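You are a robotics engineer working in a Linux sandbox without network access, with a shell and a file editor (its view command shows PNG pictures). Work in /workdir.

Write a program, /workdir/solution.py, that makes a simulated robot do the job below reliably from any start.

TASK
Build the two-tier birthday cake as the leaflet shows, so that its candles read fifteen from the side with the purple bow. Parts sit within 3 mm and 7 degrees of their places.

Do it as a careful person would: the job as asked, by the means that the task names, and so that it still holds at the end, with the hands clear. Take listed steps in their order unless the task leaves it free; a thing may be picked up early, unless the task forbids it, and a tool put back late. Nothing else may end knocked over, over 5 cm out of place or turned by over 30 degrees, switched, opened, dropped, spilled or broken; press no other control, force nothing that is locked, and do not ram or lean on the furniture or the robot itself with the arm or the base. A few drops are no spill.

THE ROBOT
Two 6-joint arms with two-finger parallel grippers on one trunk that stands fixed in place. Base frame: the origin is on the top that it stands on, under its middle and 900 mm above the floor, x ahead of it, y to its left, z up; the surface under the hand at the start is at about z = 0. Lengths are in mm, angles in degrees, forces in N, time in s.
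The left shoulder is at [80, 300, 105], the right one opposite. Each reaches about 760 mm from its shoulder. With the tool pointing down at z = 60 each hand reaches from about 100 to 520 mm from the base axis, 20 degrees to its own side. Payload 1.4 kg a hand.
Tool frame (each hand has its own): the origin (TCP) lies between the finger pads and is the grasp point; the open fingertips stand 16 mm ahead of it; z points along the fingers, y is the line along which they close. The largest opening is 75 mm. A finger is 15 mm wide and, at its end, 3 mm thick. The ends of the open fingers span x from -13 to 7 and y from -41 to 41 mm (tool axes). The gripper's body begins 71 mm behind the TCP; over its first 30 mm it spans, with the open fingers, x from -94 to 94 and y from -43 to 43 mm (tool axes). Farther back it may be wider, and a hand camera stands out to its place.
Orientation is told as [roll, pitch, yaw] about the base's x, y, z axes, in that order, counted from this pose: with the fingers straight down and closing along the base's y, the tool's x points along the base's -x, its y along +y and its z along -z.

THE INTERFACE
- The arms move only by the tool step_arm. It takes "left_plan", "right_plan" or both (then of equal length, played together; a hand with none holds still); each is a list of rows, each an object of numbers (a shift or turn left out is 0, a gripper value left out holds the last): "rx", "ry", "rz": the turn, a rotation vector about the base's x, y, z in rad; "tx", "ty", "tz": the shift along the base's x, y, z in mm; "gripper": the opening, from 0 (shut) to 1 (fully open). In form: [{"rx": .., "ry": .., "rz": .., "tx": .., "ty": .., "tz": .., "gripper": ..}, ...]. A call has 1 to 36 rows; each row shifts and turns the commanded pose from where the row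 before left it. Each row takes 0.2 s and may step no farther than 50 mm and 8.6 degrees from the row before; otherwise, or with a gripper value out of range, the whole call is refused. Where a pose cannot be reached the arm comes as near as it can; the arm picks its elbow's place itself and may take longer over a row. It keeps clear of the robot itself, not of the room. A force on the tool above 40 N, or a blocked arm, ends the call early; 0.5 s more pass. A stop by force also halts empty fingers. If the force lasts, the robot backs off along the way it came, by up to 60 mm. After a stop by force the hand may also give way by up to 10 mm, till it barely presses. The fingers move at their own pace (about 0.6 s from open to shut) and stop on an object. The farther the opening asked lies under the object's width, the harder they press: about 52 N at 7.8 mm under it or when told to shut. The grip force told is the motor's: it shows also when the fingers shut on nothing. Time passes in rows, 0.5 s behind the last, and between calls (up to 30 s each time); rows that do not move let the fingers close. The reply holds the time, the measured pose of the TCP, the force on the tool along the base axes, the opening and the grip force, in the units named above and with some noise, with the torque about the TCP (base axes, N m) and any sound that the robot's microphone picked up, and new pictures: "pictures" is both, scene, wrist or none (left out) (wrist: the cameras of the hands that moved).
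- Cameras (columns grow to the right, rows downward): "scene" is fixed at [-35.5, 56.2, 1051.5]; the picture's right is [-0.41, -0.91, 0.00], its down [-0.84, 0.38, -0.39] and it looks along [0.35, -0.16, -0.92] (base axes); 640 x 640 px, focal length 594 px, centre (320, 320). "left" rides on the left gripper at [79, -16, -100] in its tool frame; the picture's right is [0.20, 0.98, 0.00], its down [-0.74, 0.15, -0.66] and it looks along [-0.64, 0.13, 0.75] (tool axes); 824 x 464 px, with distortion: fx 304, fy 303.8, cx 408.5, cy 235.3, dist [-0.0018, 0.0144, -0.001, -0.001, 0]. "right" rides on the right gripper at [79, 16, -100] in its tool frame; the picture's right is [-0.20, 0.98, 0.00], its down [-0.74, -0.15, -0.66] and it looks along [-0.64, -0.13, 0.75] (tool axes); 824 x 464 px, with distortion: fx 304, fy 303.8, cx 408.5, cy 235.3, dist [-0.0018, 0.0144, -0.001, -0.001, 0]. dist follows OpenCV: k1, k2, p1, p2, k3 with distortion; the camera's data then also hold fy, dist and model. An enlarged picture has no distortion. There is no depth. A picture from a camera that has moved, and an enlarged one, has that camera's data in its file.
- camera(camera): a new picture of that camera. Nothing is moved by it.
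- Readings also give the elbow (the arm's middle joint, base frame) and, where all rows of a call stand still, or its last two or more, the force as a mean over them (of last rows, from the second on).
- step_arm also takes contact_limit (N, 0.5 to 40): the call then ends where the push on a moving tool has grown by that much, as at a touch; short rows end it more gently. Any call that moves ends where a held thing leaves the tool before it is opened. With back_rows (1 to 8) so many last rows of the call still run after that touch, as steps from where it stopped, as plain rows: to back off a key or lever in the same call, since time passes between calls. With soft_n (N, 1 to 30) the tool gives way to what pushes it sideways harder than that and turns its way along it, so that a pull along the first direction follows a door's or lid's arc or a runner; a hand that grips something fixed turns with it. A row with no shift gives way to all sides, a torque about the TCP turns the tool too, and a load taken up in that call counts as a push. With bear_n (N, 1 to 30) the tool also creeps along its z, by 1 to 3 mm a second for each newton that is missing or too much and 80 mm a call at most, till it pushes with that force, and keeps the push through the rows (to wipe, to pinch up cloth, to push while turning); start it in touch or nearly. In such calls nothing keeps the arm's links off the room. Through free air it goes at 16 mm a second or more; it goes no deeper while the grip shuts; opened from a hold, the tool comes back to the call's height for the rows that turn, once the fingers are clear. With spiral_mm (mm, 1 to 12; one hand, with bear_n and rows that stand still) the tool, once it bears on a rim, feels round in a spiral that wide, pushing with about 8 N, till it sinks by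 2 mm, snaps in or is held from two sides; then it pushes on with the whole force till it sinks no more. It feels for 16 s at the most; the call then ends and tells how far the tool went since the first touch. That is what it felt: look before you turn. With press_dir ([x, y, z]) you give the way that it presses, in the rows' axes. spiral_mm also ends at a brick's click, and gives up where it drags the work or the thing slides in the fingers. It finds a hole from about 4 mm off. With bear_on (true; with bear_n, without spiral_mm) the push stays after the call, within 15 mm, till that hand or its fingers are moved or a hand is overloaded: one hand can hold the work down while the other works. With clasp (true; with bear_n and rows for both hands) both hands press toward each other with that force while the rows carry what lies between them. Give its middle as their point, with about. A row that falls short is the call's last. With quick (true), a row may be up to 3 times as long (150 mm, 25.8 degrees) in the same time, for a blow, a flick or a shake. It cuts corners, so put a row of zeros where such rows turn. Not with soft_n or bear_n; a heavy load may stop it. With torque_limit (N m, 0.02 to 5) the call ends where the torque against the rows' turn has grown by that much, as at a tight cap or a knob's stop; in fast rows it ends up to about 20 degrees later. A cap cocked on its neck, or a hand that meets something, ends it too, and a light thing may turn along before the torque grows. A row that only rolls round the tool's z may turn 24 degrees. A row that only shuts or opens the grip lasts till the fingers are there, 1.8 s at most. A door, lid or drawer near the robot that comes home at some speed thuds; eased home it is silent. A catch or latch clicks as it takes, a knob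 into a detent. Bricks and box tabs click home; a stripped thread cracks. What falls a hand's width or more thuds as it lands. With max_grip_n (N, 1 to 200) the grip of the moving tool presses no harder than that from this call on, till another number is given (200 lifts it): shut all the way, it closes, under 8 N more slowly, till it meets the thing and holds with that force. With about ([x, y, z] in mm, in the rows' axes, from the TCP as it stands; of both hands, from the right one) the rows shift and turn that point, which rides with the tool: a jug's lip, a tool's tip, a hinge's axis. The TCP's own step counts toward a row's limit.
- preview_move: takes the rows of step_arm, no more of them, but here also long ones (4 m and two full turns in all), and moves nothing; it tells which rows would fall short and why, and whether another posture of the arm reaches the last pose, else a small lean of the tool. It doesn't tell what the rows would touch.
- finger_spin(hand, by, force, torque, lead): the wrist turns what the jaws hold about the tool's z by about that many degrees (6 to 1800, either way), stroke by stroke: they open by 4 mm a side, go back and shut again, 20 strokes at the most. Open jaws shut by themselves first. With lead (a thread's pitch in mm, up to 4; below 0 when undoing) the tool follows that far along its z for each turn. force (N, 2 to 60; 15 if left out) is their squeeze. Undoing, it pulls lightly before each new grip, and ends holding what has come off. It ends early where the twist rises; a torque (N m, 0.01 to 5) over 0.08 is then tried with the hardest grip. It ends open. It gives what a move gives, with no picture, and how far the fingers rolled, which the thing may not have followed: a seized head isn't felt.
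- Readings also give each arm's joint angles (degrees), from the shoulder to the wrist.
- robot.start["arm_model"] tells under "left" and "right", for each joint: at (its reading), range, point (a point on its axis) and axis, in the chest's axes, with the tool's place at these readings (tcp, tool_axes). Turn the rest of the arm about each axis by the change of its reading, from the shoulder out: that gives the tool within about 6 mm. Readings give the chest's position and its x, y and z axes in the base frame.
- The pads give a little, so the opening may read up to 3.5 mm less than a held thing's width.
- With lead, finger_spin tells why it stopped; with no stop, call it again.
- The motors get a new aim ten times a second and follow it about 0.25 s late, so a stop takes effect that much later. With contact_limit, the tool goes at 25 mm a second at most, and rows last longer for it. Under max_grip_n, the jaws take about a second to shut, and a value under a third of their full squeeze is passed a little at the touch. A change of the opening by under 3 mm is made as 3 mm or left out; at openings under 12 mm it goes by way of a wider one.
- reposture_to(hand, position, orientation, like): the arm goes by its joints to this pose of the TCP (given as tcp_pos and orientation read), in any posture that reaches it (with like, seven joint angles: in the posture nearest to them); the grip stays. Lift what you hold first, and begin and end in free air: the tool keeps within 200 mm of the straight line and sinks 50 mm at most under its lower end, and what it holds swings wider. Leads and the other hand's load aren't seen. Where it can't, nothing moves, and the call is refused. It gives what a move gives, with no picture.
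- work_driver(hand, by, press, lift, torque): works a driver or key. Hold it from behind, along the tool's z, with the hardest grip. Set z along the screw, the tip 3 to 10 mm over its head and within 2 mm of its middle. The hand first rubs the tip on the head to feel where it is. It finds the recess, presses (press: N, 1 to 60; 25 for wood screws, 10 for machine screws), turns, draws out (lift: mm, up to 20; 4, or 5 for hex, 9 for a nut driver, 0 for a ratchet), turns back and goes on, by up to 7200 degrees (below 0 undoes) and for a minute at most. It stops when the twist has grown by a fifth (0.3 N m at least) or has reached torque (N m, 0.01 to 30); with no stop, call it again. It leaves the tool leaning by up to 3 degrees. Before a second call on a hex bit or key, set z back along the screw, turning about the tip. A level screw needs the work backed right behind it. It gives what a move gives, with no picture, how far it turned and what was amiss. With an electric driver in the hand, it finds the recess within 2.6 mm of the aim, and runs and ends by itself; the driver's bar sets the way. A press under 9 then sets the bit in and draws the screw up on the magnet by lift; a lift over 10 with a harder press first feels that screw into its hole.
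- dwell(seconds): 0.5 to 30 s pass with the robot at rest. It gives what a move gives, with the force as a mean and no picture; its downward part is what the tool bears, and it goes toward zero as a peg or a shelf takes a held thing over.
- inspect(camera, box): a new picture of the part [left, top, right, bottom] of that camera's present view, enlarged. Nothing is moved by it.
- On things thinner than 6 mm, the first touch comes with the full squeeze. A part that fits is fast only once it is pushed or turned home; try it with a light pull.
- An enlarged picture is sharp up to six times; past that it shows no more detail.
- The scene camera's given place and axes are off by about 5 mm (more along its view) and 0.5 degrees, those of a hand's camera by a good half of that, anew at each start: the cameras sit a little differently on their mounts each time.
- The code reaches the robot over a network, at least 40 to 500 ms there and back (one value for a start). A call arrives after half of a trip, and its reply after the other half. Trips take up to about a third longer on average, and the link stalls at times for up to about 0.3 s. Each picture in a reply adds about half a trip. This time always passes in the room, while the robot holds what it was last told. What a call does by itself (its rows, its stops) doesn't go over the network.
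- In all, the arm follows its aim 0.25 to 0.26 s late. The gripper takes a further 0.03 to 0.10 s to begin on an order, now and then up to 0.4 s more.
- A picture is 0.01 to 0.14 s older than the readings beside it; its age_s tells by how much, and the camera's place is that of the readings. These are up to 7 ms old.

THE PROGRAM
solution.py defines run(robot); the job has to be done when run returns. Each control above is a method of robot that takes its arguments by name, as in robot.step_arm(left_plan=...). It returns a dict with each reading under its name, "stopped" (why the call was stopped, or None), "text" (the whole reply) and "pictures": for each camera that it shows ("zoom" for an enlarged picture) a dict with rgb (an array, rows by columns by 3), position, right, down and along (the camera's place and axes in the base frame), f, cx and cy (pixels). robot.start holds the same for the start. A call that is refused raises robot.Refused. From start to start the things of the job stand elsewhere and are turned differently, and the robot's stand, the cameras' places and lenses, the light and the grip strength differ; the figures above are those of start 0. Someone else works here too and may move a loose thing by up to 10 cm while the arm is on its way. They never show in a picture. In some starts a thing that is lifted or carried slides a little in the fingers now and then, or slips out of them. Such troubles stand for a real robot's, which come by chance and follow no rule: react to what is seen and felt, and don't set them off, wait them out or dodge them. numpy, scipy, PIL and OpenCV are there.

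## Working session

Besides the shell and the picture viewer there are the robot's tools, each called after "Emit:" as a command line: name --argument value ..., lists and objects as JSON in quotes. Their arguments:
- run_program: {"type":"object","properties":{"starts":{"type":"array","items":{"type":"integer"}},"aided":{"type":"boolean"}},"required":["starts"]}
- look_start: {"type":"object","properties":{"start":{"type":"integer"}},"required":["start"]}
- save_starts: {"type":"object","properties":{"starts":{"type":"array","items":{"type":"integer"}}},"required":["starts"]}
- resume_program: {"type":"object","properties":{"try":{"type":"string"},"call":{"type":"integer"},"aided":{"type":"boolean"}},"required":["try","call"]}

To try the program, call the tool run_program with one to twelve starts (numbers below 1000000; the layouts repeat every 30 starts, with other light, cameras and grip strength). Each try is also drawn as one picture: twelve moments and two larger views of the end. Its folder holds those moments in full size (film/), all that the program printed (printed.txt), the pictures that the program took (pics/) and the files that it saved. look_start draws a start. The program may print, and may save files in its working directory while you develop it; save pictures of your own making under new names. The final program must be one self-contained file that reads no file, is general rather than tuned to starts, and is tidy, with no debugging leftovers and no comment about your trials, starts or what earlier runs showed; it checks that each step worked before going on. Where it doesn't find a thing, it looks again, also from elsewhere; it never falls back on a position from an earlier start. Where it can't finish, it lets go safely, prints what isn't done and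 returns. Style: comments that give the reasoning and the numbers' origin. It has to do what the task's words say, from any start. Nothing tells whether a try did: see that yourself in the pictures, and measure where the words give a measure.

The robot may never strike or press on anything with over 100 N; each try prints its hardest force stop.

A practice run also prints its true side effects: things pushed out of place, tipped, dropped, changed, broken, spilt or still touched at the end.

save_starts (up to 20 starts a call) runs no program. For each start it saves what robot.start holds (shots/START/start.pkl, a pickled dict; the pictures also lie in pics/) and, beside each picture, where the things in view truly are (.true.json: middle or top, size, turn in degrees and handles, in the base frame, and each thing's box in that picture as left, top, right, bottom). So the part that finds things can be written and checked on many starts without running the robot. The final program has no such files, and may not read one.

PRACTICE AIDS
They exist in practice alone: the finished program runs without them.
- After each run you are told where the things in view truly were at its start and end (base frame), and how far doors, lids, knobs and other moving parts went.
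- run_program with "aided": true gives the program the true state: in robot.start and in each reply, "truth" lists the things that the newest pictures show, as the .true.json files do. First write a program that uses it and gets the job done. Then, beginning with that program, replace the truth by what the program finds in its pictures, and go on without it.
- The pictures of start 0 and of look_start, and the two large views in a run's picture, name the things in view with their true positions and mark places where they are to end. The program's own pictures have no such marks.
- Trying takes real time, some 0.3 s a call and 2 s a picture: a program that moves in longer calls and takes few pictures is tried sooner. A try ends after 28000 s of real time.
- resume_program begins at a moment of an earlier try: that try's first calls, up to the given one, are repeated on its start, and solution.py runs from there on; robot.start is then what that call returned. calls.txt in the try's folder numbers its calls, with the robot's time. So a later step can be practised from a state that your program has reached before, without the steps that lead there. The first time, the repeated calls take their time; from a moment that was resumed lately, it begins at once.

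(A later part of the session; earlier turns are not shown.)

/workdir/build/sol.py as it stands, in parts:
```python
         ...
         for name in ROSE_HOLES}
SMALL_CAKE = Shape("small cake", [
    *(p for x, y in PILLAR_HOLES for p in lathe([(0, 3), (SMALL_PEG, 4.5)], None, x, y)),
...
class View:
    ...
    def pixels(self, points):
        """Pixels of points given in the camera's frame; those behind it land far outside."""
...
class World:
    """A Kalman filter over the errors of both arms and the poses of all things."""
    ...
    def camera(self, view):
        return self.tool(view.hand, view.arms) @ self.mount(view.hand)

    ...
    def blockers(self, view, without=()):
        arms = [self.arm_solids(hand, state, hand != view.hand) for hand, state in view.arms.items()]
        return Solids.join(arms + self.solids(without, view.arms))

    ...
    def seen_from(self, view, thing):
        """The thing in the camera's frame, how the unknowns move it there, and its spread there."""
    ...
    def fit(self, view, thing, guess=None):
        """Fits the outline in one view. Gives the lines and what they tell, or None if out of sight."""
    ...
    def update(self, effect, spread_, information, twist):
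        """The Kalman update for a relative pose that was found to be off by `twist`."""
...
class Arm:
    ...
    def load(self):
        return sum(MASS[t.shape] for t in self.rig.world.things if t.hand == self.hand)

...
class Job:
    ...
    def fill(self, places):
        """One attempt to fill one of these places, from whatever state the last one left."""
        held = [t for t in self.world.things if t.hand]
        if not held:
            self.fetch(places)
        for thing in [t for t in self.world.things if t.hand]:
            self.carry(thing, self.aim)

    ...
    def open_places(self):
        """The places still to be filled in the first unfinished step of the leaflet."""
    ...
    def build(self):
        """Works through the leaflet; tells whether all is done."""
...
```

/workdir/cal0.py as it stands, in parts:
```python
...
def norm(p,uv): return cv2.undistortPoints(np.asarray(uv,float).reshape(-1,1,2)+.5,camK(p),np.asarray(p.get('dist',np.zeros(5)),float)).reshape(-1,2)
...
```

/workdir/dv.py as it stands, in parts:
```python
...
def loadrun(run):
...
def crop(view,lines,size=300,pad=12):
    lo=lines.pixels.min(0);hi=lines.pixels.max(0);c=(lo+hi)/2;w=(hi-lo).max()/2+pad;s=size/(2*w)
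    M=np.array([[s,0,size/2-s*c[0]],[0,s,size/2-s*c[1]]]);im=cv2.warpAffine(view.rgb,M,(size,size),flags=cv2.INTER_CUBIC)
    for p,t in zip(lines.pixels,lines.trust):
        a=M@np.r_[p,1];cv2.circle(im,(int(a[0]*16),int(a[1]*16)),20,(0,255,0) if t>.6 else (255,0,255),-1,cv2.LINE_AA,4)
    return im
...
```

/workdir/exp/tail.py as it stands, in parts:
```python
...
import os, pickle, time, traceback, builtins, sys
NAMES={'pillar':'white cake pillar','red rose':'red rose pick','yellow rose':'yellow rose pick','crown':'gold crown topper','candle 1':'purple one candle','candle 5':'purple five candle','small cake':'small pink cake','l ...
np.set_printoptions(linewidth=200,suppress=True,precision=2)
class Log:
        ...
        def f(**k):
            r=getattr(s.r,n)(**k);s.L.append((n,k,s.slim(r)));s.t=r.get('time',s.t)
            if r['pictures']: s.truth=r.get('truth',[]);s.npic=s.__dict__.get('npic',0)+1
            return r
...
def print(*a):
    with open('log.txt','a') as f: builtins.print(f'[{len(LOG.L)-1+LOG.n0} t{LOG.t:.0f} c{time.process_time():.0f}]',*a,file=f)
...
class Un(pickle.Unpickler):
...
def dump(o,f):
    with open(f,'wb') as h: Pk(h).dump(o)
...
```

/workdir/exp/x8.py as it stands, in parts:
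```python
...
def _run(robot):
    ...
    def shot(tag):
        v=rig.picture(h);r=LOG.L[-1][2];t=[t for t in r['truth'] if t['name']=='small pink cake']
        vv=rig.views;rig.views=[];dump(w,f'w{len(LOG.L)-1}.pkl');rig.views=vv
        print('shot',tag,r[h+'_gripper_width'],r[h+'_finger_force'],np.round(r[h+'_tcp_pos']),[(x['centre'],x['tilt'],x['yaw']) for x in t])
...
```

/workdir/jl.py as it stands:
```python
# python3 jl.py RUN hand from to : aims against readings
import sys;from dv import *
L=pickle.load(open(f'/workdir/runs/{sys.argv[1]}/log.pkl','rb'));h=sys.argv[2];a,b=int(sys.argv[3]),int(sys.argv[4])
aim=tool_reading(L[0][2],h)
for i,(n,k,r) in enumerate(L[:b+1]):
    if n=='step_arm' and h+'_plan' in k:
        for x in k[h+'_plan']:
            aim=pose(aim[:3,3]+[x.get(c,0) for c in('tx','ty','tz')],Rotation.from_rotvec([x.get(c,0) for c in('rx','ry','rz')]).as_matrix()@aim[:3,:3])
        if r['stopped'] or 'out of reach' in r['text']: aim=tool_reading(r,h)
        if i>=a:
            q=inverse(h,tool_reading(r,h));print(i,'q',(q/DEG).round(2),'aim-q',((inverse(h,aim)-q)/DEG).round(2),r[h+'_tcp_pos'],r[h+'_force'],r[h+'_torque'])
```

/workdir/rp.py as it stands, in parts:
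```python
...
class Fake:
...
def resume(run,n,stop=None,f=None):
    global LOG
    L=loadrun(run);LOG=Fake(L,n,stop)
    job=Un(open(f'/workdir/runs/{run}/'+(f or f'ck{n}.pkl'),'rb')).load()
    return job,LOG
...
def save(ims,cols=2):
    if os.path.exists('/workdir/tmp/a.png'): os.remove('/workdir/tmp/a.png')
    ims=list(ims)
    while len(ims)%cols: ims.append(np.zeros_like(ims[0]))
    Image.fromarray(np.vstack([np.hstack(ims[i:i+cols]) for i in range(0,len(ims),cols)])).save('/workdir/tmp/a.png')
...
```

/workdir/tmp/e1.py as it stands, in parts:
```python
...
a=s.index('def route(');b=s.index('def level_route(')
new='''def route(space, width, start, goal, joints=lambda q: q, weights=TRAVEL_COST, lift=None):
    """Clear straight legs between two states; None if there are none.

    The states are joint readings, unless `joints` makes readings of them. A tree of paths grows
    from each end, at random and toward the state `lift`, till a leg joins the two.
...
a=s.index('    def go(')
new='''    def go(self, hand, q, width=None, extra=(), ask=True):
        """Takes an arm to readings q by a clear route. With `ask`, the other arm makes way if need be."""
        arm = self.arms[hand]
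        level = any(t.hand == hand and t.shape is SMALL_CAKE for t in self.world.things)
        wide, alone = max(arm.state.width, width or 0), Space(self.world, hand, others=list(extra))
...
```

```bash
cd /workdir; sed -n 1,150p src/c_vision.py
```

```text
# ---------------------------------------------------------------- pictures

# For each colour the ranges of log(red / green), log(blue / green) and log(green) that it keeps
# in light and shade, each with the width of its soft ends.
ANY = (-9, 9, 1)
COLOURS = {
    "white": ((-0.09, 0.1, 0.05), (-0.12, 0.08, 0.05), (4.8, 9, 0.35)),
    "icing": ((-0.1, 0.5, 0.1), ANY, (4.6, 9, 0.3)),
    "pink": ((0.04, 0.6, 0.025), (-0.03, 0.3, 0.04), (4.2, 9, 0.3)),
    "wood": ((0.14, 0.8, 0.06), (-0.8, -0.03, 0.06), (2.8, 5.2, 0.2)),
    "gold": ((0.0, 0.7, 0.06), (-9, -0.55, 0.15), (3.3, 9, 0.3)),
    "yellow": ((-0.08, 0.3, 0.08), (-9, -0.45, 0.15), (4.0, 9, 0.3)),
    "red": ((0.75, 9, 0.15), (-0.25, 0.5, 0.1), ANY),
    "green": ((-9, -0.2, 0.1), (-9, -0.2, 0.1), (3.5, 9, 0.3)),
    "purple": ((0.35, 9, 0.15), (0.3, 9, 0.1), ANY),
    "label": ((-0.06, 0.9, 0.05), (-9, -0.08, 0.04), (4.4, 9, 0.3)),
}


def likeness(rgb, colour):
    """How well white-balanced pixels fit a colour, from 0 to 1."""
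    r, g, b = (np.log(rgb[..., k] + 6) for k in range(3))
    fit = 1
    for x, (low, high, width) in zip((r - g, b - g, g), COLOURS[colour]):
        fit = fit * np.clip(0.5 + np.minimum(x - low, high - x) / (2 * width), 0, 1)
    return fit


class View:
    """One picture of a hand camera, with the state of both arms when it was taken."""

    def __init__(self, hand, picture, arms):
        self.hand, self.arms = hand, arms
        self.rgb = np.ascontiguousarray(picture["rgb"][..., :3])
        self.f = np.float32([picture["f"], picture.get("fy", picture["f"])])
        self.centre = np.float32([picture["cx"], picture["cy"]]) - 0.5
        self.dist = np.float32(picture.get("dist", np.zeros(5)))
        self.size = np.array(self.rgb.shape[1::-1])
        # Steel, tiles and walls fill most of any picture and are grey: they show the colour cast.
        sample = self.rgb[::6, ::6].reshape(-1, 3).astype(np.float32) + 1
        grey = sample[(sample.min(1) > 50) & (sample.max(1) < 235) & (sample.max(1) < 1.3 * sample.min(1))]
        self.cast = np.median(grey / grey[:, 1:2], axis=0) if len(grey) > 200 else np.ones(3, np.float32)

    def pixels(self, points):
        """Pixels of points given in the camera's frame; those behind it land far outside."""
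        depth = np.maximum(points[..., 2], 1e-3)
        x, y = np.clip(points[..., 0] / depth, -3, 3), np.clip(points[..., 1] / depth, -3, 3)
        k1, k2, p1, p2, k3 = self.dist
        r2 = x * x + y * y
        radial = 1 + r2 * (k1 + r2 * (k2 + r2 * k3))
        return np.stack([x * radial + 2 * p1 * x * y + p2 * (r2 + 2 * x * x),
                         y * radial + p1 * (r2 + 2 * y * y) + 2 * p2 * x * y], -1) * self.f + self.centre

    def rays(self, pixels):
        K = np.array([[self.f[0], 0, self.centre[0]], [0, self.f[1], self.centre[1]], [0, 0, 1]])
        flat = cv2.undistortPoints(np.asarray(pixels, float).reshape(-1, 1, 2), K, self.dist).reshape(-1, 2)
        return np.c_[flat, np.ones(len(flat))]

    def shows(self, pixels, margin=3):
        inside = (pixels > margin) & (pixels < self.size - 1 - margin)
        return inside[..., 0] & inside[..., 1]

    def colours(self, pixels):
        """White-balanced colours at a 2-dimensional array of pixels."""
        return cv2.remap(self.rgb, pixels.astype(np.float32), None, cv2.INTER_LINEAR,
                         borderMode=cv2.BORDER_REPLICATE).astype(np.float32) / self.cast


def outline(shape, eye, step):
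    """Points on a shape's outlines as seen from `eye`, about `step` mm apart, in its own frame.

    Gives the points, the directions of the outline there, the ways that lead off the colour,
    the colours and the model's roughness.
    """
    rows = []
    for piece in shape.pieces:
        if piece.colour is None:
            continue
        sight = -piece.planes[np.argmax(piece.planes[:, :3] @ eye + piece.planes[:, 3]), :3]
        flat = (piece.corners - eye) @ frame(sight, (0.36, 0.48, 0.8))
        if flat[:, 2].min() < 0.1:
            continue
        loop = piece.corners[cv2.convexHull((flat[:, :2] / flat[:, 2:]).astype(np.float32), returnPoints=False)[:, 0]]
        edges = np.roll(loop, -1, 0) - loop
        ends = np.cumsum(np.linalg.norm(cross(edges, unit(loop - eye)), axis=1) + 1e-6)
        at = np.arange(step / 2, ends[-1], step)
        k = np.searchsorted(ends, at)
        points = loop[k] + edges[k] * (1 - (ends[k] - at) / np.diff(ends, prepend=0)[k])[:, None]
        rows.append((points, unit(edges[k]), points - piece.centre, piece))
    for mark in shape.marks:
        if unit(eye - mark.points[0]) @ mark.normal > 0.2:
            rows.append((mark.points, mark.tangents, mark.outward, mark))
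    if not rows:
        return None
    points, tangents, outward = (np.vstack([row[k] for row in rows]) for k in range(3))
    counts = [len(row[0]) for row in rows]
    off = unit(cross(points - eye, tangents))
    off *= np.sign((off * outward).sum(1))[:, None]
    on_piece = np.repeat([isinstance(row[3], Piece) for row in rows], counts)
    colours = np.repeat([row[3].colour for row in rows], counts)
    keep = ~shape.solids.hide(eye, points + 0.3 * off * on_piece[:, None] + 4 * unit(eye - points) * ~on_piece[:, None], -0.2)
    # Where the same colour goes on behind an edge, the edge does not show.
    for colour in set(colours[on_piece]):
        which = np.flatnonzero(keep & on_piece & (colours == colour))
        same = [p.colour == colour for p in shape.pieces]
        solids = Solids(shape.solids.planes[same], shape.solids.centres[same], shape.solids.radii[same])
        keep[which] = ~solids.hide(eye, eye + 3 * (points[which] + 0.8 * off[which] - eye))
    return points[keep], tangents[keep], off[keep], colours[keep], np.repeat([row[3].rough for row in rows], counts)[keep]


class Lines:
    """Short lines across a shape's outline in one view, scored for where the true edge lies."""

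    def __init__(self, view, shape, T, hidden, spread_):
        """T: the shape in the camera's frame; spread_: the covariance of its twist."""
        self.count = 0
        eye = inv(T)[:3, 3]
        distance = np.linalg.norm(eye - shape.middle[:3, 3])
        found = outline(shape, eye, max(2.5 * distance / view.f[0], shape.radius / 22))
        if found is None or len(found[0]) == 0:
            return
        points, tangents, off = found[:3]
        self.whole = len(points)
        pixels, along, beside = view.pixels(apply(T, np.stack([points, points + 0.1 * tangents, points + 0.1 * off])))
        keep = view.shows(pixels)
        keep[keep] = ~hidden(points[keep])
        if keep.sum() < max(8, self.whole / 7):
            return
        points, _, off, self.colours, rough = (a[keep] for a in found)
        self.pixels, along = pixels[keep], unit((along - pixels)[keep])
        normals = along[:, ::-1] * (1, -1)
        scale = (normals * (beside - pixels)[keep]).sum(1) / 0.1
        self.normals, scale = normals * np.sign(scale)[:, None], np.abs(scale)
        self.count, self.points = len(points), points
        self.J = np.hstack([off, cross(points - shape.middle[:3, 3], off)]) * scale[:, None]
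        self.noise = np.hypot(0.4, rough * scale)
        self.doubt = np.sqrt(((self.J @ spread_) * self.J).sum(1))
        self.reach = int(np.clip(3 * np.percentile(self.doubt, 80) + 2 * self.noise.max() + 2, 4, 40))
        self.score_edges(view, along)

    def score_edges(self, view, along):
        """An edge is a sharp change that has the colour on its inner side and not on its outer."""
        t = np.arange(-self.reach - 3, self.reach + 4)
        grid = self.pixels[:, None] + t[:, None] * self.normals[:, None]
        rgb = sum(view.colours(grid + k * along[:, None]) for k in (-0.8, 0, 0.8)) / 3
        fits = np.zeros(rgb.shape[:2], np.float32)
        for colour in set(self.colours):
            fits[self.colours == colour] = likeness(rgb[self.colours == colour], colour)
        change = rgb[:, 2:] - rgb[:, :-2]
        grey = change.mean(-1, keepdims=True)
```

```bash
cd /workdir; python3 jl.py 017_start93 right 428 456 | cut -c1-200; ls runs/017_start86/crops | sed -n 1,60p | tr '\n' ' '
```

```text
428 q [ 23.58  32.04  86.47  87.3   51.01 -80.99] aim-q [ 0.03 -0.6  -1.33 -0.3   0.04 -0.02] [304.3, -22.7, 137.4] [-0.3, 0.3, -2.0] [0.0, 0.02, -0.02]
429 q [ 23.29  33.16  86.7   87.35  50.98 -81.06] aim-q [-0.23  1.29  0.72 -0.35  0.22 -0.88] [305.4, -24.1, 130.5] [0.1, 1.3, 1.2] [0.02, -0.03, 0.02]
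431 q [ 23.27  33.19  86.74  87.36  51.   -81.05] aim-q [-0.21  1.26  0.69 -0.36  0.2  -0.88] [305.4, -24.2, 130.3] [-0.3, 1.0, 0.8] [0.06, -0.1, 0.01]
432 q [ 23.27  33.2   86.83  87.34  51.3  -81.11] aim-q [-0.1   1.61  0.02 -0.34  0.93 -0.17] [305.4, -23.8, 130.7] [0.0, 0.4, 1.1] [-0.01, -0.03, 0.05]
433 q [ 23.26  33.33  86.88  87.36  51.32 -81.  ] aim-q [-0.03  1.64 -0.1  -0.36  0.4  -0.18] [305.2, -23.9, 129.9] [-0.9, 0.1, 1.9] [-0.04, 0.02, 0.05]
434 q [ 23.29  33.84  86.79  87.44  51.37 -80.95] aim-q [-0.03  1.22 -0.01 -0.44  0.19 -0.07] [305.4, -23.6, 127.6] [-0.6, 0.3, 0.8] [-0.03, 0.0, 0.0]
435 q [ 23.37  32.64  86.87  87.25  51.29 -81.08] aim-q [-0.08 -0.97 -0.19 -0.25 -0.84  0.13] [304.7, -23.5, 133.5] [2.5, 0.9, -1.2] [0.02, 0.07, -0.05]
436 q [ 23.45  32.73  86.9   87.27  51.1  -81.07] aim-q [-0.08  1.45 -0.14 -0.27 -0.97 -0.01] [304.1, -23.5, 132.5] [-2.6, -1.0, 0.9] [0.05, 0.01, -0.03]
437 q [ 23.45  32.88  86.91  87.21  50.92 -81.09] aim-q [-0.01  1.47 -0.13 -0.21 -1.2   0.02] [304.1, -23.7, 131.1] [-0.7, -0.4, 1.9] [0.01, 0.0, 0.01]
438 q [ 23.44  32.86  87.1   87.11  50.61 -81.14] aim-q [ 0.01  1.62 -0.31 -0.11 -1.11  0.05] [303.6, -24.4, 129.8] [0.3, 0.6, 1.0] [0.03, 0.02, -0.03]
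439 q [ 23.53  33.    87.02  87.4   50.52 -81.91] aim-q [-0.09  1.49 -0.04 -0.4  -0.12 -0.53] [303.3, -24.0, 129.2] [-1.0, -0.1, 1.4] [0.06, -0.03, 0.03]
440 q [ 23.42  33.98  87.08  87.49  50.97 -82.04] aim-q [ 0.11  1.68 -0.18 -0.49 -0.39 -0.07] [304.2, -23.7, 124.8] [-1.9, -1.0, 2.2] [-0.03, -0.02, 0.05]
441 q [ 23.52  33.88  89.14  87.57  52.1  -81.07] aim-q [ 0.35 -0.72  0.97 -0.57 -1.65  0.35] [297.2, -24.7, 122.6] [6.0, 1.3, 1.1] [-0.02, -0.03, -0.02]
442 q [ 23.57  33.89  89.44  87.24  51.96 -81.38] aim-q [ 0.33  1.63  0.94 -1.49 -2.1  -0.65] [296.7, -24.8, 120.8] [0.9, 0.3, 4.1] [0.0, 0.0, 0.0]
443 q [ 23.55  32.02  87.97  87.33  51.75 -81.47] aim-q [ 0.31 -1.09 -1.03 -0.33 -0.88 -0.47] [300.5, -23.5, 134.7] [1.1, -0.8, -2.2] [0.05, 0.02, -0.03]
444 q [ 23.88  32.81  87.6   87.38  50.99 -81.65] aim-q [ 0.45  1.05 -0.58 -0.38 -0.98 -0.82] [299.9, -22.7, 129.7] [-4.4, -1.8, -0.3] [0.04, 0.04, -0.01]
446 q [ 23.88  32.81  87.6   87.38  50.99 -81.65] aim-q [ 0.45  1.05 -0.58 -0.38 -0.98 -0.82] [299.9, -22.7, 129.7] [-3.2, -1.4, 0.4] [0.02, 0.0, -0.03]
447 q [ 23.78  33.78  87.39  87.73  51.9  -81.56] aim-q [ 0.2   0.85 -0.13 -0.73  0.76 -0.29] [301.3, -21.5, 127.7] [-2.8, -1.3, -0.1] [-0.05, -0.03, 0.04]
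448 q [ 23.64  33.7   87.41  87.71  51.7  -80.6 ] aim-q [ 0.18  0.25 -0.21 -0.71 -0.83  0.5 ] [301.2, -22.8, 127.8] [-0.6, -0.4, 0.8] [-0.04, 0.09, -0.05]
449 q [ 23.6   33.68  87.44  87.72  51.81 -80.04] aim-q [ 0.04 -0.09 -0.16 -0.72  1.14  0.26] [301.0, -23.0, 128.3] [-1.5, -0.8, -0.3] [-0.07, 0.01, 0.04]
450 q [ 23.7   34.04  87.3   87.82  52.15 -79.98] aim-q [-0.09  0.98  0.01 -0.82  0.95  0.07] [301.1, -21.9, 127.7] [-2.7, -1.0, 0.7] [-0.07, 0.0, 0.06]
451 q [ 23.78  33.66  87.35  87.55  52.05 -80.03] aim-q [-0.08 -1.39 -0.16 -0.55 -1.01  0.08] [300.9, -21.6, 129.0] [2.5, -0.3, -0.8] [0.04, 0.06, -0.03]
452 q [ 23.7   33.61  87.43  87.46  51.65 -80.18] aim-q [ 0.08 -0.57 -0.2  -0.46 -1.01 -0.72] [301.0, -22.6, 127.9] [1.2, 0.4, 0.7] [0.06, -0.01, 0.03]
453 q [ 23.68  33.66  87.36  87.59  51.68 -80.53] aim-q [ 0.02 -0.4  -0.05 -0.59 -0.2  -0.45] [301.3, -22.5, 128.0] [3.7, -0.5, 1.4] [-0.03, 0.03, 0.05]
454 q [ 23.73  33.54  87.53  87.38  51.74 -80.73] aim-q [-0.04 -0.16 -0.28 -0.38 -0.01  0.05] [301.1, -22.2, 128.0] [-0.1, 0.1, -0.5] [-0.01, 0.0, 0.02]
455 q [ 23.78  33.77  87.48  87.4   51.81 -80.71] aim-q [-0.05  1.77 -0.07 -0.4   0.06 -0.07] [301.1, -21.8, 127.1] [-2.2, -1.6, 1.9] [-0.03, -0.04, 0.01]
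456 q [ 23.72  32.71  86.87  87.6   51.92 -80.7 ] aim-q [ 0.03 -0.87 -1.13 -0.6  -0.02 -0.02] [302.5, -21.4, 135.2] [0.7, 0.2, -1.5] [-0.03, 0.01, 0.03]
0084_000_r_71.jpg 0084_001_l_18.jpg 0087_002_r_64.jpg 0087_003_l_18.jpg 0093_004_r_62.jpg 0093_005_l_61.jpg 0113_006_r_70.jpg 0113_007_l_59.jpg 0116_008_r_66.jpg 0116_009_l_56.jpg 0123_010_l_48.jpg 0123_011_r_57.jpg 0128_012_l_70.jpg 0145_013_r_60.jpg 0145_014_l_63.jpg 0148_015_l_61.jpg 0148_016_r_57.jpg 0162_017_r_60.jpg 0162_018_l_64.jpg 0165_019_r_57.jpg 0165_020_l_65.jpg 0174_021_r_55.jpg 0174_022_l_49.jpg 0184_023_l_62.jpg 0191_024_l_67.jpg 0197_025_r_70.jpg 0197_026_l_72.jpg 0200_027_r_64.jpg 0200_028_l_69.jpg 0207_029_r_68.jpg 0207_030_l_54.jpg 0227_031_l_42.jpg 0229_032_r_55.jpg 0236_033_r_57.jpg 0246_034_r_66.jpg 0246_035_l_50.jpg 0249_036_r_66.jpg 0249_037_l_52.jpg 0264_038_l_64.jpg 0264_039_r_63.jpg 0267_040_l_67.jpg 0267_041_r_65.jpg 0274_042_r_51.jpg 0274_043_l_61.jpg 0311_044_l_65.jpg 0314_045_l_64.jpg 0322_046_l_65.jpg 0330_047_l_66.jpg 0338_048_l_63.jpg 0345_049_l_61.jpg 0352_050_l_62.jpg 0359_051_l_65.jpg 0377_052_l_75.jpg 0384_053_l_73.jpg 0435_054_r_68.jpg 0449_055_l_75.jpg 0457_056_r_72.jpg 0457_057_l_57.jpg 0460_058_l_62.jpg 0472_059_l_64.jpg 
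```

```bash
cd /workdir; cat > tmp/rv.py <<'E'
import sys;sys.path.insert(0,'/workdir')
import os;os.environ['SRC']='src_bak_1430'
from rp import *
import rp
run,ck,stop,name=sys.argv[1],int(sys.argv[2]),int(sys.argv[3]),sys.argv[4]
job,LOG=resume(run,ck,stop)
try: job.build()
except End as e: print('end',e,LOG.n)
w=job.world;t=[t for t in w.things if t.hand][0];ims=[]
for v in job.rig.views[-2:]:
    l=w.fit(v,t);print(v.hand,l.share,[(c,(l.colours==c).sum(),l.trust[l.colours==c].mean().round(2)) for c in set(l.colours)])
    im=crop(v,l,420,25);l.pixels_=l.pixels
    lo=l.pixels.min(0);hi=l.pixels.max(0);c=(lo+hi)/2;ww=(hi-lo).max()/2+25;s=420/(2*ww)
    ims+=[cv2.warpAffine(v.rgb,np.array([[s,0,210-s*c[0]],[0,s,210-s*c[1]]]),(420,420),flags=cv2.INTER_CUBIC),im]
np.save(f'/workdir/tmp/rv_{name}.npy',np.hstack(ims))
E
grep checkpoint runs/017_start95/log.txt | tr '\n' ' '; python3 tmp/rv.py 017_start86 291 314 a; python3 tmp/rv.py 017_start95 $(grep checkpoint runs/017_start95/log.txt | awk '{if($NF<262)c=$NF}END{print c}') 269 b; python3 -c "
import numpy as np;from PIL import Image
Image.fromarray(np.vstack([np.load('tmp/rv_a.npy'),np.load('tmp/rv_b.npy')])).save('tmp/a.png')"
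```

```text
[63 t156 c29] checkpoint 63 [86 t226 c35] checkpoint 86 [106 t262 c38] checkpoint 106 [138 t312 c40] checkpoint 138 [169 t355 c43] checkpoint 169 [200 t398 c45] checkpoint 200 [248 t481 c52] checkpoint 248 [337 t584 c55] checkpoint 337 [361 t609 c56] checkpoint 361 [434 t712 c62] checkpoint 434 [476 t781 c65] checkpoint 476 [548 t887 c72] checkpoint 548 [560 t910 c73] checkpoint 560 [678 t1179 c81] checkpoint 678 [771 t1396 c87] checkpoint 771 [869 t1630 c93] checkpoint 869 [968 t1861 c99] checkpoint 968 [1069 t2108 c105] checkpoint 1069 [1167 t2334 c111] checkpoint 1167 [1253 t2543 c118] checkpoint 1253 end  315
left 0.6311382294913198 [(np.str_('green'), np.int64(23), np.float64(0.08)), (np.str_('red'), np.int64(45), np.float64(0.89))]
right 0.9317008642448046 [(np.str_('red'), np.int64(162), np.float64(0.89))]
end  270
right 0.8779483886175371 [(np.str_('red'), np.int64(65), np.float64(0.89)), (np.str_('green'), np.int64(16), np.float64(0.66))]
left 0.942059914533685 [(np.str_('red'), np.int64(175), np.float64(0.89))]
```

View /workdir/tmp/a.png

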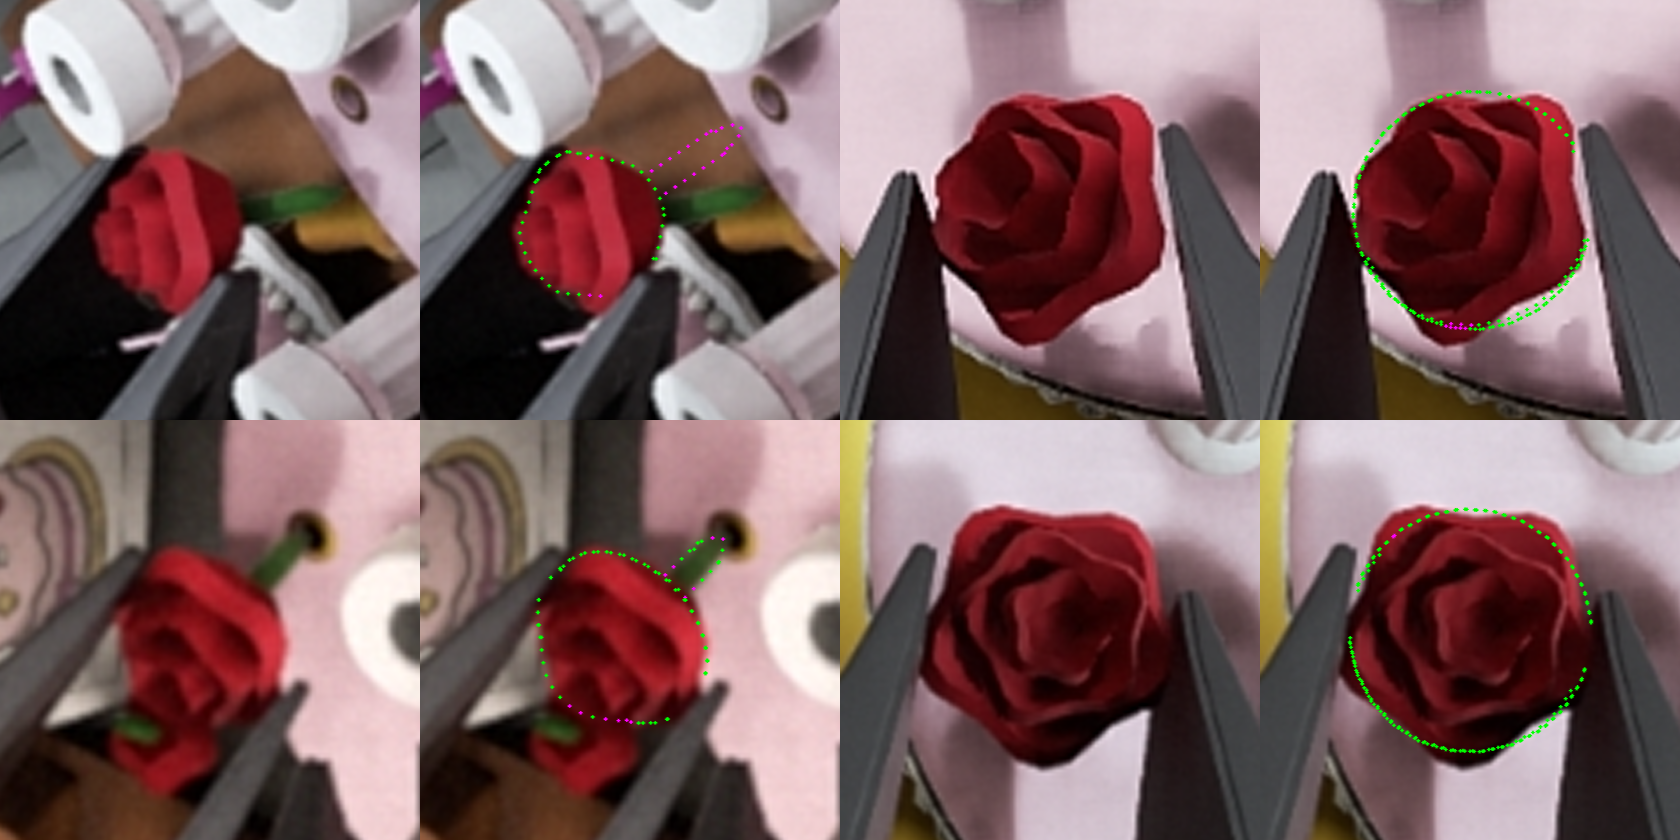

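```bash
cd /workdir; p(){ awk -v a=$2 -v b=$3 '{n=substr($1,2)+0; if(n>=a&&n<=b)print}' runs/$1/log.txt | cut -c1-260; }; p 017_start85 60 290 | grep -vE 'gauge|checkpoint|poke|let go|plan_held|shut' | grep -vE 'see . pillar (left|right)' | head -50
```

```text
[77 t221 c25] find_missing [('candle 1', np.float64(1.18), [193, -343, 43], 1), ('candle 5', np.float64(1.13), [190, -419, 54], 5), ('yellow rose', np.float64(1.21), [405, 48, 21], 62), ('yellow rose', np.float64(1.17), [431, 276, 25], 94), ('red rose', np.flo
[77 t221 c26] plan_pick pillar right cost 0.7 w24 z90 lean 40 at None from [313. 215.   9.] tilt 0 (1s)
[78 t221 c27] refused right [55. 29. 66. 46. -2. -5.] row 25: the arm would meet the other arm; short by 20.0 mm and 3.0 degrees; no c
[80 t248 c28] SETBACK no clear route for the right arm
[80 t248 c28] no clear route for the right arm
[80 t248 c29] plan_pick pillar right cost 0.8 w24 z89 lean 50 at None from [313. 215.   9.] tilt 0 (1s)
[84 t264 c29]   see r pillar  0.77 n107/112 s0.6 [ 0.3 -0.1  0.6  0.8 -2.3  0. ] err [-0.7 -0.5 -0.7] tilt 2/0
[86 t267 c30]   see r pillar  0.60 n108/112 s0.6 [-0.1 -0.2  0.1  0.1 -0.1 -0. ] err [-0.7 -0.5 -0.6] tilt 2/0
[113 t310 c30]   see l pillar  0.72 n68/115 s0.6 [ 0.6  0.3 -0.6 -0.2 -0.2 -0. ] err [-0.7 -1.7 -0.6] tilt 0/0
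[114 t312 c31]   see r pillar  0.67 n75/112 s1.5 [-0.4  0.5 -0.   0.  -0.1 -0. ] err [-0.7 -2.  -0.6] tilt 0/0
[114 t312 c31] sits pillar True [ 0.6  0.2 -0.7] tilt 0.4 
[114 t312 c31] sits pillar True [ 0.6  0.2 -0.7] tilt 0.4 
[114 t312 c31] plan_pick pillar left cost 0.7 w24 z90 lean 40 at None from [479. 293.   1.] tilt 1 (0s)
[117 t321 c32]   see l pillar  0.49 n114/114 s0.8 [ 0.4 -0.8 -0.8  2.3  1.7  0. ] err [-0.  -0.2 -0.3] tilt 4/0
[117 t321 c32] SETBACK the pillar is not as it was
[119 t323 c32] the pillar is not as it was
[136 t362 c36] find_missing [] (4s)
[230 t604 c43] find_missing [('pillar', np.float64(1.02), [480, 293, 46], 0)] (5s)
[230 t604 c44] plan_pick pillar left cost 0.7 w24 z90 lean 40 at None from [519.  51.   9.] tilt 0 (0s)
[233 t617 c44]   see l pillar  0.53 n111/114 s0.3 [ 0.   0.6 -0.  -0.3  0.  -0. ] err [ 0.1 -0.8 -0.7] tilt 0/0
[233 t617 c44] SETBACK the pillar is not as it was
[235 t620 c44] the pillar is not as it was
[255 t665 c46] find_missing [('pillar', np.float64(1.03), [518, 50, 56], 1)] (1s)
[255 t665 c47] plan_pick pillar left cost 0.7 w24 z90 lean 40 at None from [567. 145.  -1.] tilt 1 (0s)
[258 t673 c47]   see l pillar  0.56 n107/113 s0.6 [-0.8  0.5  0.5 -0.6 -1.1 -0. ] err [ 0.2 -1.2 -0.6] tilt 0/0
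[258 t673 c47] SETBACK the pillar is not as it was
[260 t676 c47] the pillar is not as it was
[280 t714 c48] find_missing [('pillar', np.float64(0.97), [568, 144, 46], 0)] (1s)
[280 t714 c49] plan_pick pillar left cost 0.7 w24 z90 lean 40 at None from [480. 293.  -1.] tilt 0 (0s)
[283 t722 c49]   see l pillar  0.47 n117/117 s0.4 [ 0.7  0.4  0.2 -0.7 -0.4  0. ] err [ 0.5 -1.1 -0.8] tilt 1/0
[283 t722 c49] SETBACK the pillar is not as it was
[285 t724 c49] the pillar is not as it was
```

```bash
cd /workdir; p(){ awk -v a=$2 -v b=$3 '{n=substr($1,2)+0; if(n>=a&&n<=b)print}' runs/$1/log.txt | cut -c1-330; }; p 017_start95 60 110 | grep -vE 'gauge|checkpoint|poke|let go|plan_held|shut' | grep -vE 'see . pillar (left|right)' | head -20; echo; p 017_start84 188 215 | head; echo;  p 017_start88 92 120| head -8; echo; p 017_start94 155 185 | head -8; echo;  p 017_start86 140 156
```

```text
[63 t156 c29] find_missing [('candle 1', np.float64(1.18), [187, -386, 43], 1), ('candle 5', np.float64(1.0), [180, -467, 42], 16), ('yellow rose', np.float64(1.21), [262, 40, 22], 138), ('yellow rose', np.float64(1.18), [200, 198, 16], 94), ('red rose', np.float64(1.19), [432, -10, 23], 136), ('red rose', np.float64(1.18), [315
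[63 t156 c31] plan_pick pillar left cost 0.7 w24 z90 lean 40 at None from [522. 259.  12.] tilt 0 (1s)
[66 t186 c31]   see l pillar  0.56 n110/114 s1.5 [ 0.4 -0.5 -2.9 -0.4 -0.5  0. ] err [ 0.4 -0.6 -0.7] tilt 0/0
[66 t186 c31] SETBACK the pillar is not as it was
[68 t189 c31] the pillar is not as it was
[86 t226 c35] find_missing [('pillar', np.float64(0.95), [522, 259, 57], 0)] (4s)
[86 t226 c37] plan_pick pillar left cost 0.7 w24 z90 lean 40 at None from [537.  61.   9.] tilt 0 (1s)
[89 t236 c37]   see l pillar  0.50 n112/115 s0.4 [0.4 0.1 0.2 1.4 0.7 0. ] err [ 0.6 -1.  -0.5] tilt 1/0
[89 t236 c37] SETBACK the pillar is not as it was
[91 t238 c37] the pillar is not as it was
[106 t262 c38] find_missing [('pillar', np.float64(0.99), [537, 61, 56], 0)] (1s)
[106 t262 c39] plan_pick pillar left cost 0.7 w24 z90 lean 40 at None from [522. 259.  10.] tilt 0 (1s)
[109 t271 c39]   see l pillar  0.51 n118/118 s0.3 [-0.2 -0.1 -0.3 -0.8 -0.3 -0. ] err [ 0.8 -1.  -0.8] tilt 1/0

[189 t431 c31]   see r pillar  0.84 n74/107 s0.9 [ 0.   1.   0.7 -0.3 -0.1 -0. ] err [ 0.1 -1.9  0.1] tilt 0/0
[190 t433 c31]   see l pillar  0.81 n79/114 s1.8 [ 0.6 -0.2 -0.9  0.2 -0.   0. ] err [-0.  -1.5 -0.7] tilt 0/0
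[190 t433 c31] sits pillar True [ 0.7  0.2 -0.1] tilt 0.2 
[190 t433 c31] sits pillar True [ 0.7  0.2 -0.1] tilt 0.2 
[190 t433 c31] checkpoint 190
[190 t433 c31] plan_pick pillar left cost 0.7 w24 z90 lean 30 at None from [508.  82.  18.] tilt 2 (0s)
[193 t439 c31]   see l pillar  0.50 n95/115 s1.7 [ 1.5 -0.8 -2.2 -3.1 -4.1  0. ] err [-1.3  0.3  6.1] tilt 6/0
[193 t439 c31] SETBACK the pillar is not as it was
[195 t442 c31] the pillar is not as it was
[212 t480 c36] find_missing [('pillar', np.float64(0.93), [511, 82, 56], 0)] (4s)

[92 t246 c29]   see l pillar  0.72 n74/108 s0.3 [-0.1 -0.2 -0.4 -0.1 -0.2 -0. ] err [-0.3 -1.4 -0.4] tilt 0/0
[93 t247 c29]   see r pillar  0.65 n79/114 s1.3 [-0.5 -0.2  0.6  0.1 -0.1 -0. ] err [-0.1 -1.1  0.2] tilt 0/0
[93 t247 c29] sits pillar True [-0.3 -0.6  0.2] tilt 0.4 
[93 t247 c29] sits pillar True [-0.3 -0.6  0.2] tilt 0.4 
[93 t247 c29] checkpoint 93
[93 t247 c30] plan_pick pillar left cost 0.7 w24 z90 lean 30 at None from [513. 171.  18.] tilt 2 (0s)
[97 t260 c30]   see l pillar  0.46 n103/115 s1.6 [-0.6 -0.4 -1.6 -4.2 -5.6 -0. ] err [-0.5 -0.4  6.5] tilt 5/0
[97 t260 c30] SETBACK the pillar is not as it was

[156 t344 c29]   see r pillar  0.88 n73/110 s1.3 [ 1.2  0.5 -1.2  0.7 -0.2 -0. ] err [-0.7 -1.7 -1.2] tilt 1/0
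[157 t345 c30]   see l pillar  0.72 n78/112 s0.5 [-0.1 -0.   0.2 -0.2  0.1 -0. ] err [-0.6 -1.7 -1.1] tilt 1/0
[157 t345 c30] sits pillar True [ 1.2  0.5 -1.1] tilt 0.5 
[157 t345 c30] sits pillar True [ 1.2  0.5 -1.1] tilt 0.5 
[157 t345 c30] checkpoint 157
[157 t345 c30] plan_pick pillar left cost 0.8 w24 z89 lean 50 at None from [549.  18.   0.] tilt 1 (0s)
[160 t351 c30]   see l pillar  0.58 n105/115 s0.6 [ 0.1 -0.6 -1.   0.5  1.4  0. ] err [ 0.5  0.5 -0.5] tilt 1/0
[160 t351 c30] SETBACK the pillar is not as it was

[145 t324 c30]   see r pillar left 0.60 n100/115 s0.5 [ 0.3 -0.5 -0.6  0.8  2.  -0. ] err [-1.   1.2 -0.6] tilt 2/1
[145 t324 c30]   see l pillar left 0.63 n100/117 s2.1 [-0.3  0.5  0.1 -0.2 -0.8  0. ] err [-1.1  0.8 -0.5] tilt 1/1
[145 t324 c30] gauge True (0s)
[148 t327 c30]   see l pillar left 0.61 n97/114 s0.6 [-0.8  0.6 -0.6 -0.5 -0.6 -0. ] err [-0.8 -0.6 -1. ] tilt 2/0
[148 t327 c30]   see r pillar left 0.57 n98/113 s1.7 [ 0.8 -0.8  0.7  0.8  0.9  0. ] err [-0.7  0.6 -1.3] tilt 1/0
[148 t327 c30] gauge True (1s)
[149 t328 c30] poke (array([ 0.9,  0.4, -5.4]), [-0.6, 2.3, 0.7]) (0s)
[154 t334 c31] gauge False (1s)
[154 t334 c31] SETBACK the pillar cannot be made out above its place
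[155 t337 c31] the pillar cannot be made out above its place
[156 t338 c31] checkpoint 156
[156 t338 c31] plan_held pillar left cost 0.5 w25 z87 lean 30 at None (0s)
```

```bash
cd /workdir; python3 -c "
import glob,cv2,numpy as np
fs=[]
for r,ns in (('85',(117,233,258,283)),('95',(66,89,109)),('84',(193,)),('88',(97,)),('94',(160,)),('86',(145,148,93,174))):
    for n in ns: fs+=glob.glob(f'runs/017_start{r}/crops/{n:04d}_*')
print([f.split('start')[1].replace('/crops','') for f in fs])
ims=[cv2.resize(cv2.imread(f),(280,280),interpolation=cv2.INTER_CUBIC) for f in fs[:18]]
while len(ims)%6: ims.append(ims[0]*0)
cv2.imwrite('tmp/a.png',np.vstack([np.hstack(ims[i:i+6]) for i in range(0,len(ims),6)]))"
```

```text
['85/0117_008_l_49.jpg', '85/0233_009_l_53.jpg', '85/0258_010_l_56.jpg', '85/0283_011_l_47.jpg', '95/0066_000_l_56.jpg', '95/0089_001_l_50.jpg', '95/0109_002_l_51.jpg', '84/0193_021_l_50.jpg', '88/0097_008_l_46.jpg', '94/0160_021_l_58.jpg', '86/0145_013_r_60.jpg', '86/0145_014_l_63.jpg', '86/0148_015_l_61.jpg', '86/0148_016_r_57.jpg', '86/0093_004_r_62.jpg', '86/0093_005_l_61.jpg', '86/0174_021_r_55.jpg', '86/0174_022_l_49.jpg']
```

View /workdir/tmp/a.png

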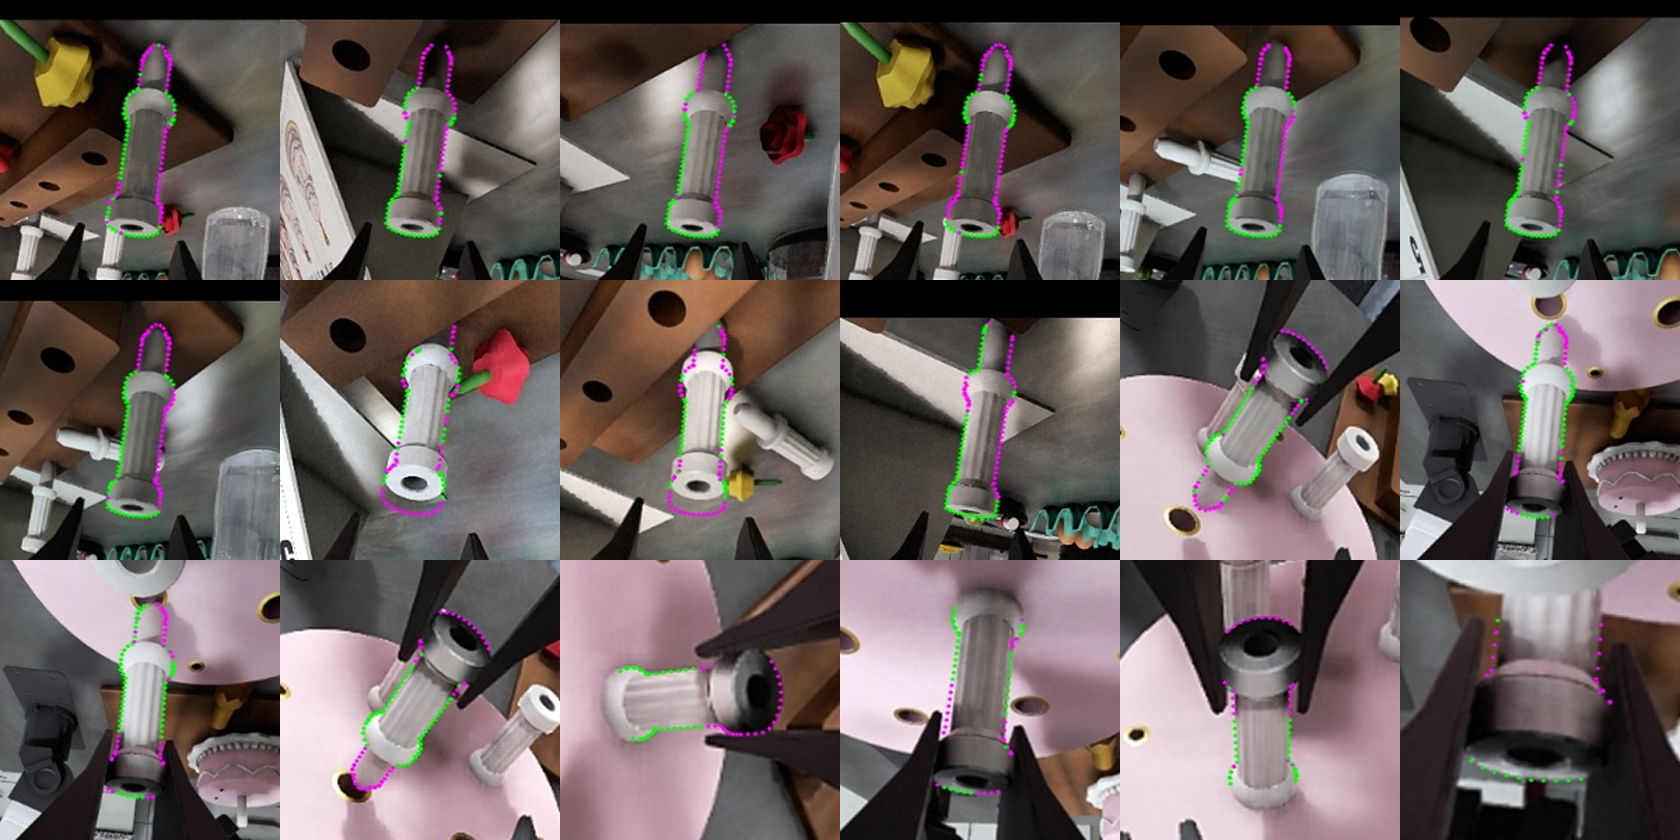

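```bash
cd /workdir; cat > tmp/mkds.py <<'E'
import sys;sys.path.insert(0,'/workdir')
import os;os.environ['SRC']='src_bak_1430'
from rp import *
import rp,re
NAMES={'pillar':'white cake pillar','red rose':'red rose pick','yellow rose':'yellow rose pick','crown':'gold crown topper','candle 1':'purple one candle','candle 5':'purple five candle','small cake':'small pink cake'}
run=sys.argv[1];cks=sorted(int(f.split('ck')[-1][:-4]) for f in glob.glob(f'/workdir/runs/{run}/ck*.pkl'))
L=loadrun(run);out=[];cur={}
_m=World.measure
def measure(self,view,thing,guess=None,need=.5):
    if thing.shape.name in NAMES and guess is None and view is cur['job'].rig.views[-1] or thing.shape.name in NAMES and guess is None and thing.hand:
        T,eff,sp=self.seen_from(view,thing);cam=self.camera(view);bl=self.blockers(view,[thing]);looks=thing.looks
        l=_m(self,view,thing,guess,need)
        if l is not None:
            n=next(i for i in range(cur['LOG'].n,0,-1) if view.hand in L[i][2]['pictures'] and np.shares_memory(L[i][2]['pictures'][view.hand]['rgb'],view.rgb))
            W=cam@l.T;c=(W@thing.shape.middle)[:3,3];tt=[t for t in L[n][2].get('truth',[]) if t['name']==NAMES[thing.shape.name]]
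            if tt:
                t=min(tt,key=lambda t:np.linalg.norm(c-t['centre']))
                lo=np.maximum(l.pixels.min(0)-70,0).astype(int);hi=(l.pixels.max(0)+70).astype(int)
                p={k:v for k,v in L[n][2]['pictures'][view.hand].items() if k!='rgb'}
                out.append(dict(run=run,n=n,hand=view.hand,held=thing.hand,name=thing.shape.name,T=T,fit=l.T,spread=sp,cam=cam,bl=(bl.planes.astype(np.float32),bl.centres,bl.radii),share=l.share,
                   err=c-t['centre'],tilt=(np.degrees(np.arccos(min(1,W[2,2]))),t['tilt']),pic=p,lo=lo,rgb=view.rgb[lo[1]:hi[1],lo[0]:hi[0]].copy(),cast=view.cast))
        return l
    return _m(self,view,thing,guess,need)
World.measure=measure
sol.print=lambda *a:None
for a,b in zip(cks,cks[1:]+[len(L)]):
    if a==b: continue
    rp.LOG=Fake(L,a,b);job=Un(open(f'/workdir/runs/{run}/ck{a}.pkl','rb')).load();cur.update(job=job,LOG=rp.LOG)
    pl=job.open_places()
    if not pl or pl[0].step>3: break
    try: job.fill(pl)
    except (End,Setback) as e: pass
    except Exception as e: print('x',a,repr(e)[:60])
pickle.dump(out,open(f'/workdir/tmp/ds_{run}.pkl','wb'));print(run,len(out))
E
python3 -c "import os;os.environ['SRC']='src_bak_1430';import dv"; time (ls -d runs/017_start* | xargs -n1 basename | xargs -P2 -n1 python3 tmp/mkds.py 2>&1 | tail -30)
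```

```text
017_start84 90
017_start85 95
017_start86 100
017_start87 87
017_start88 114
017_start89 86
017_start90 93
017_start91 66
017_start92 69
017_start94 99
017_start93 91
017_start95 122
real	4m43.089s
user	8m32.037s
sys	0m13.160s
```

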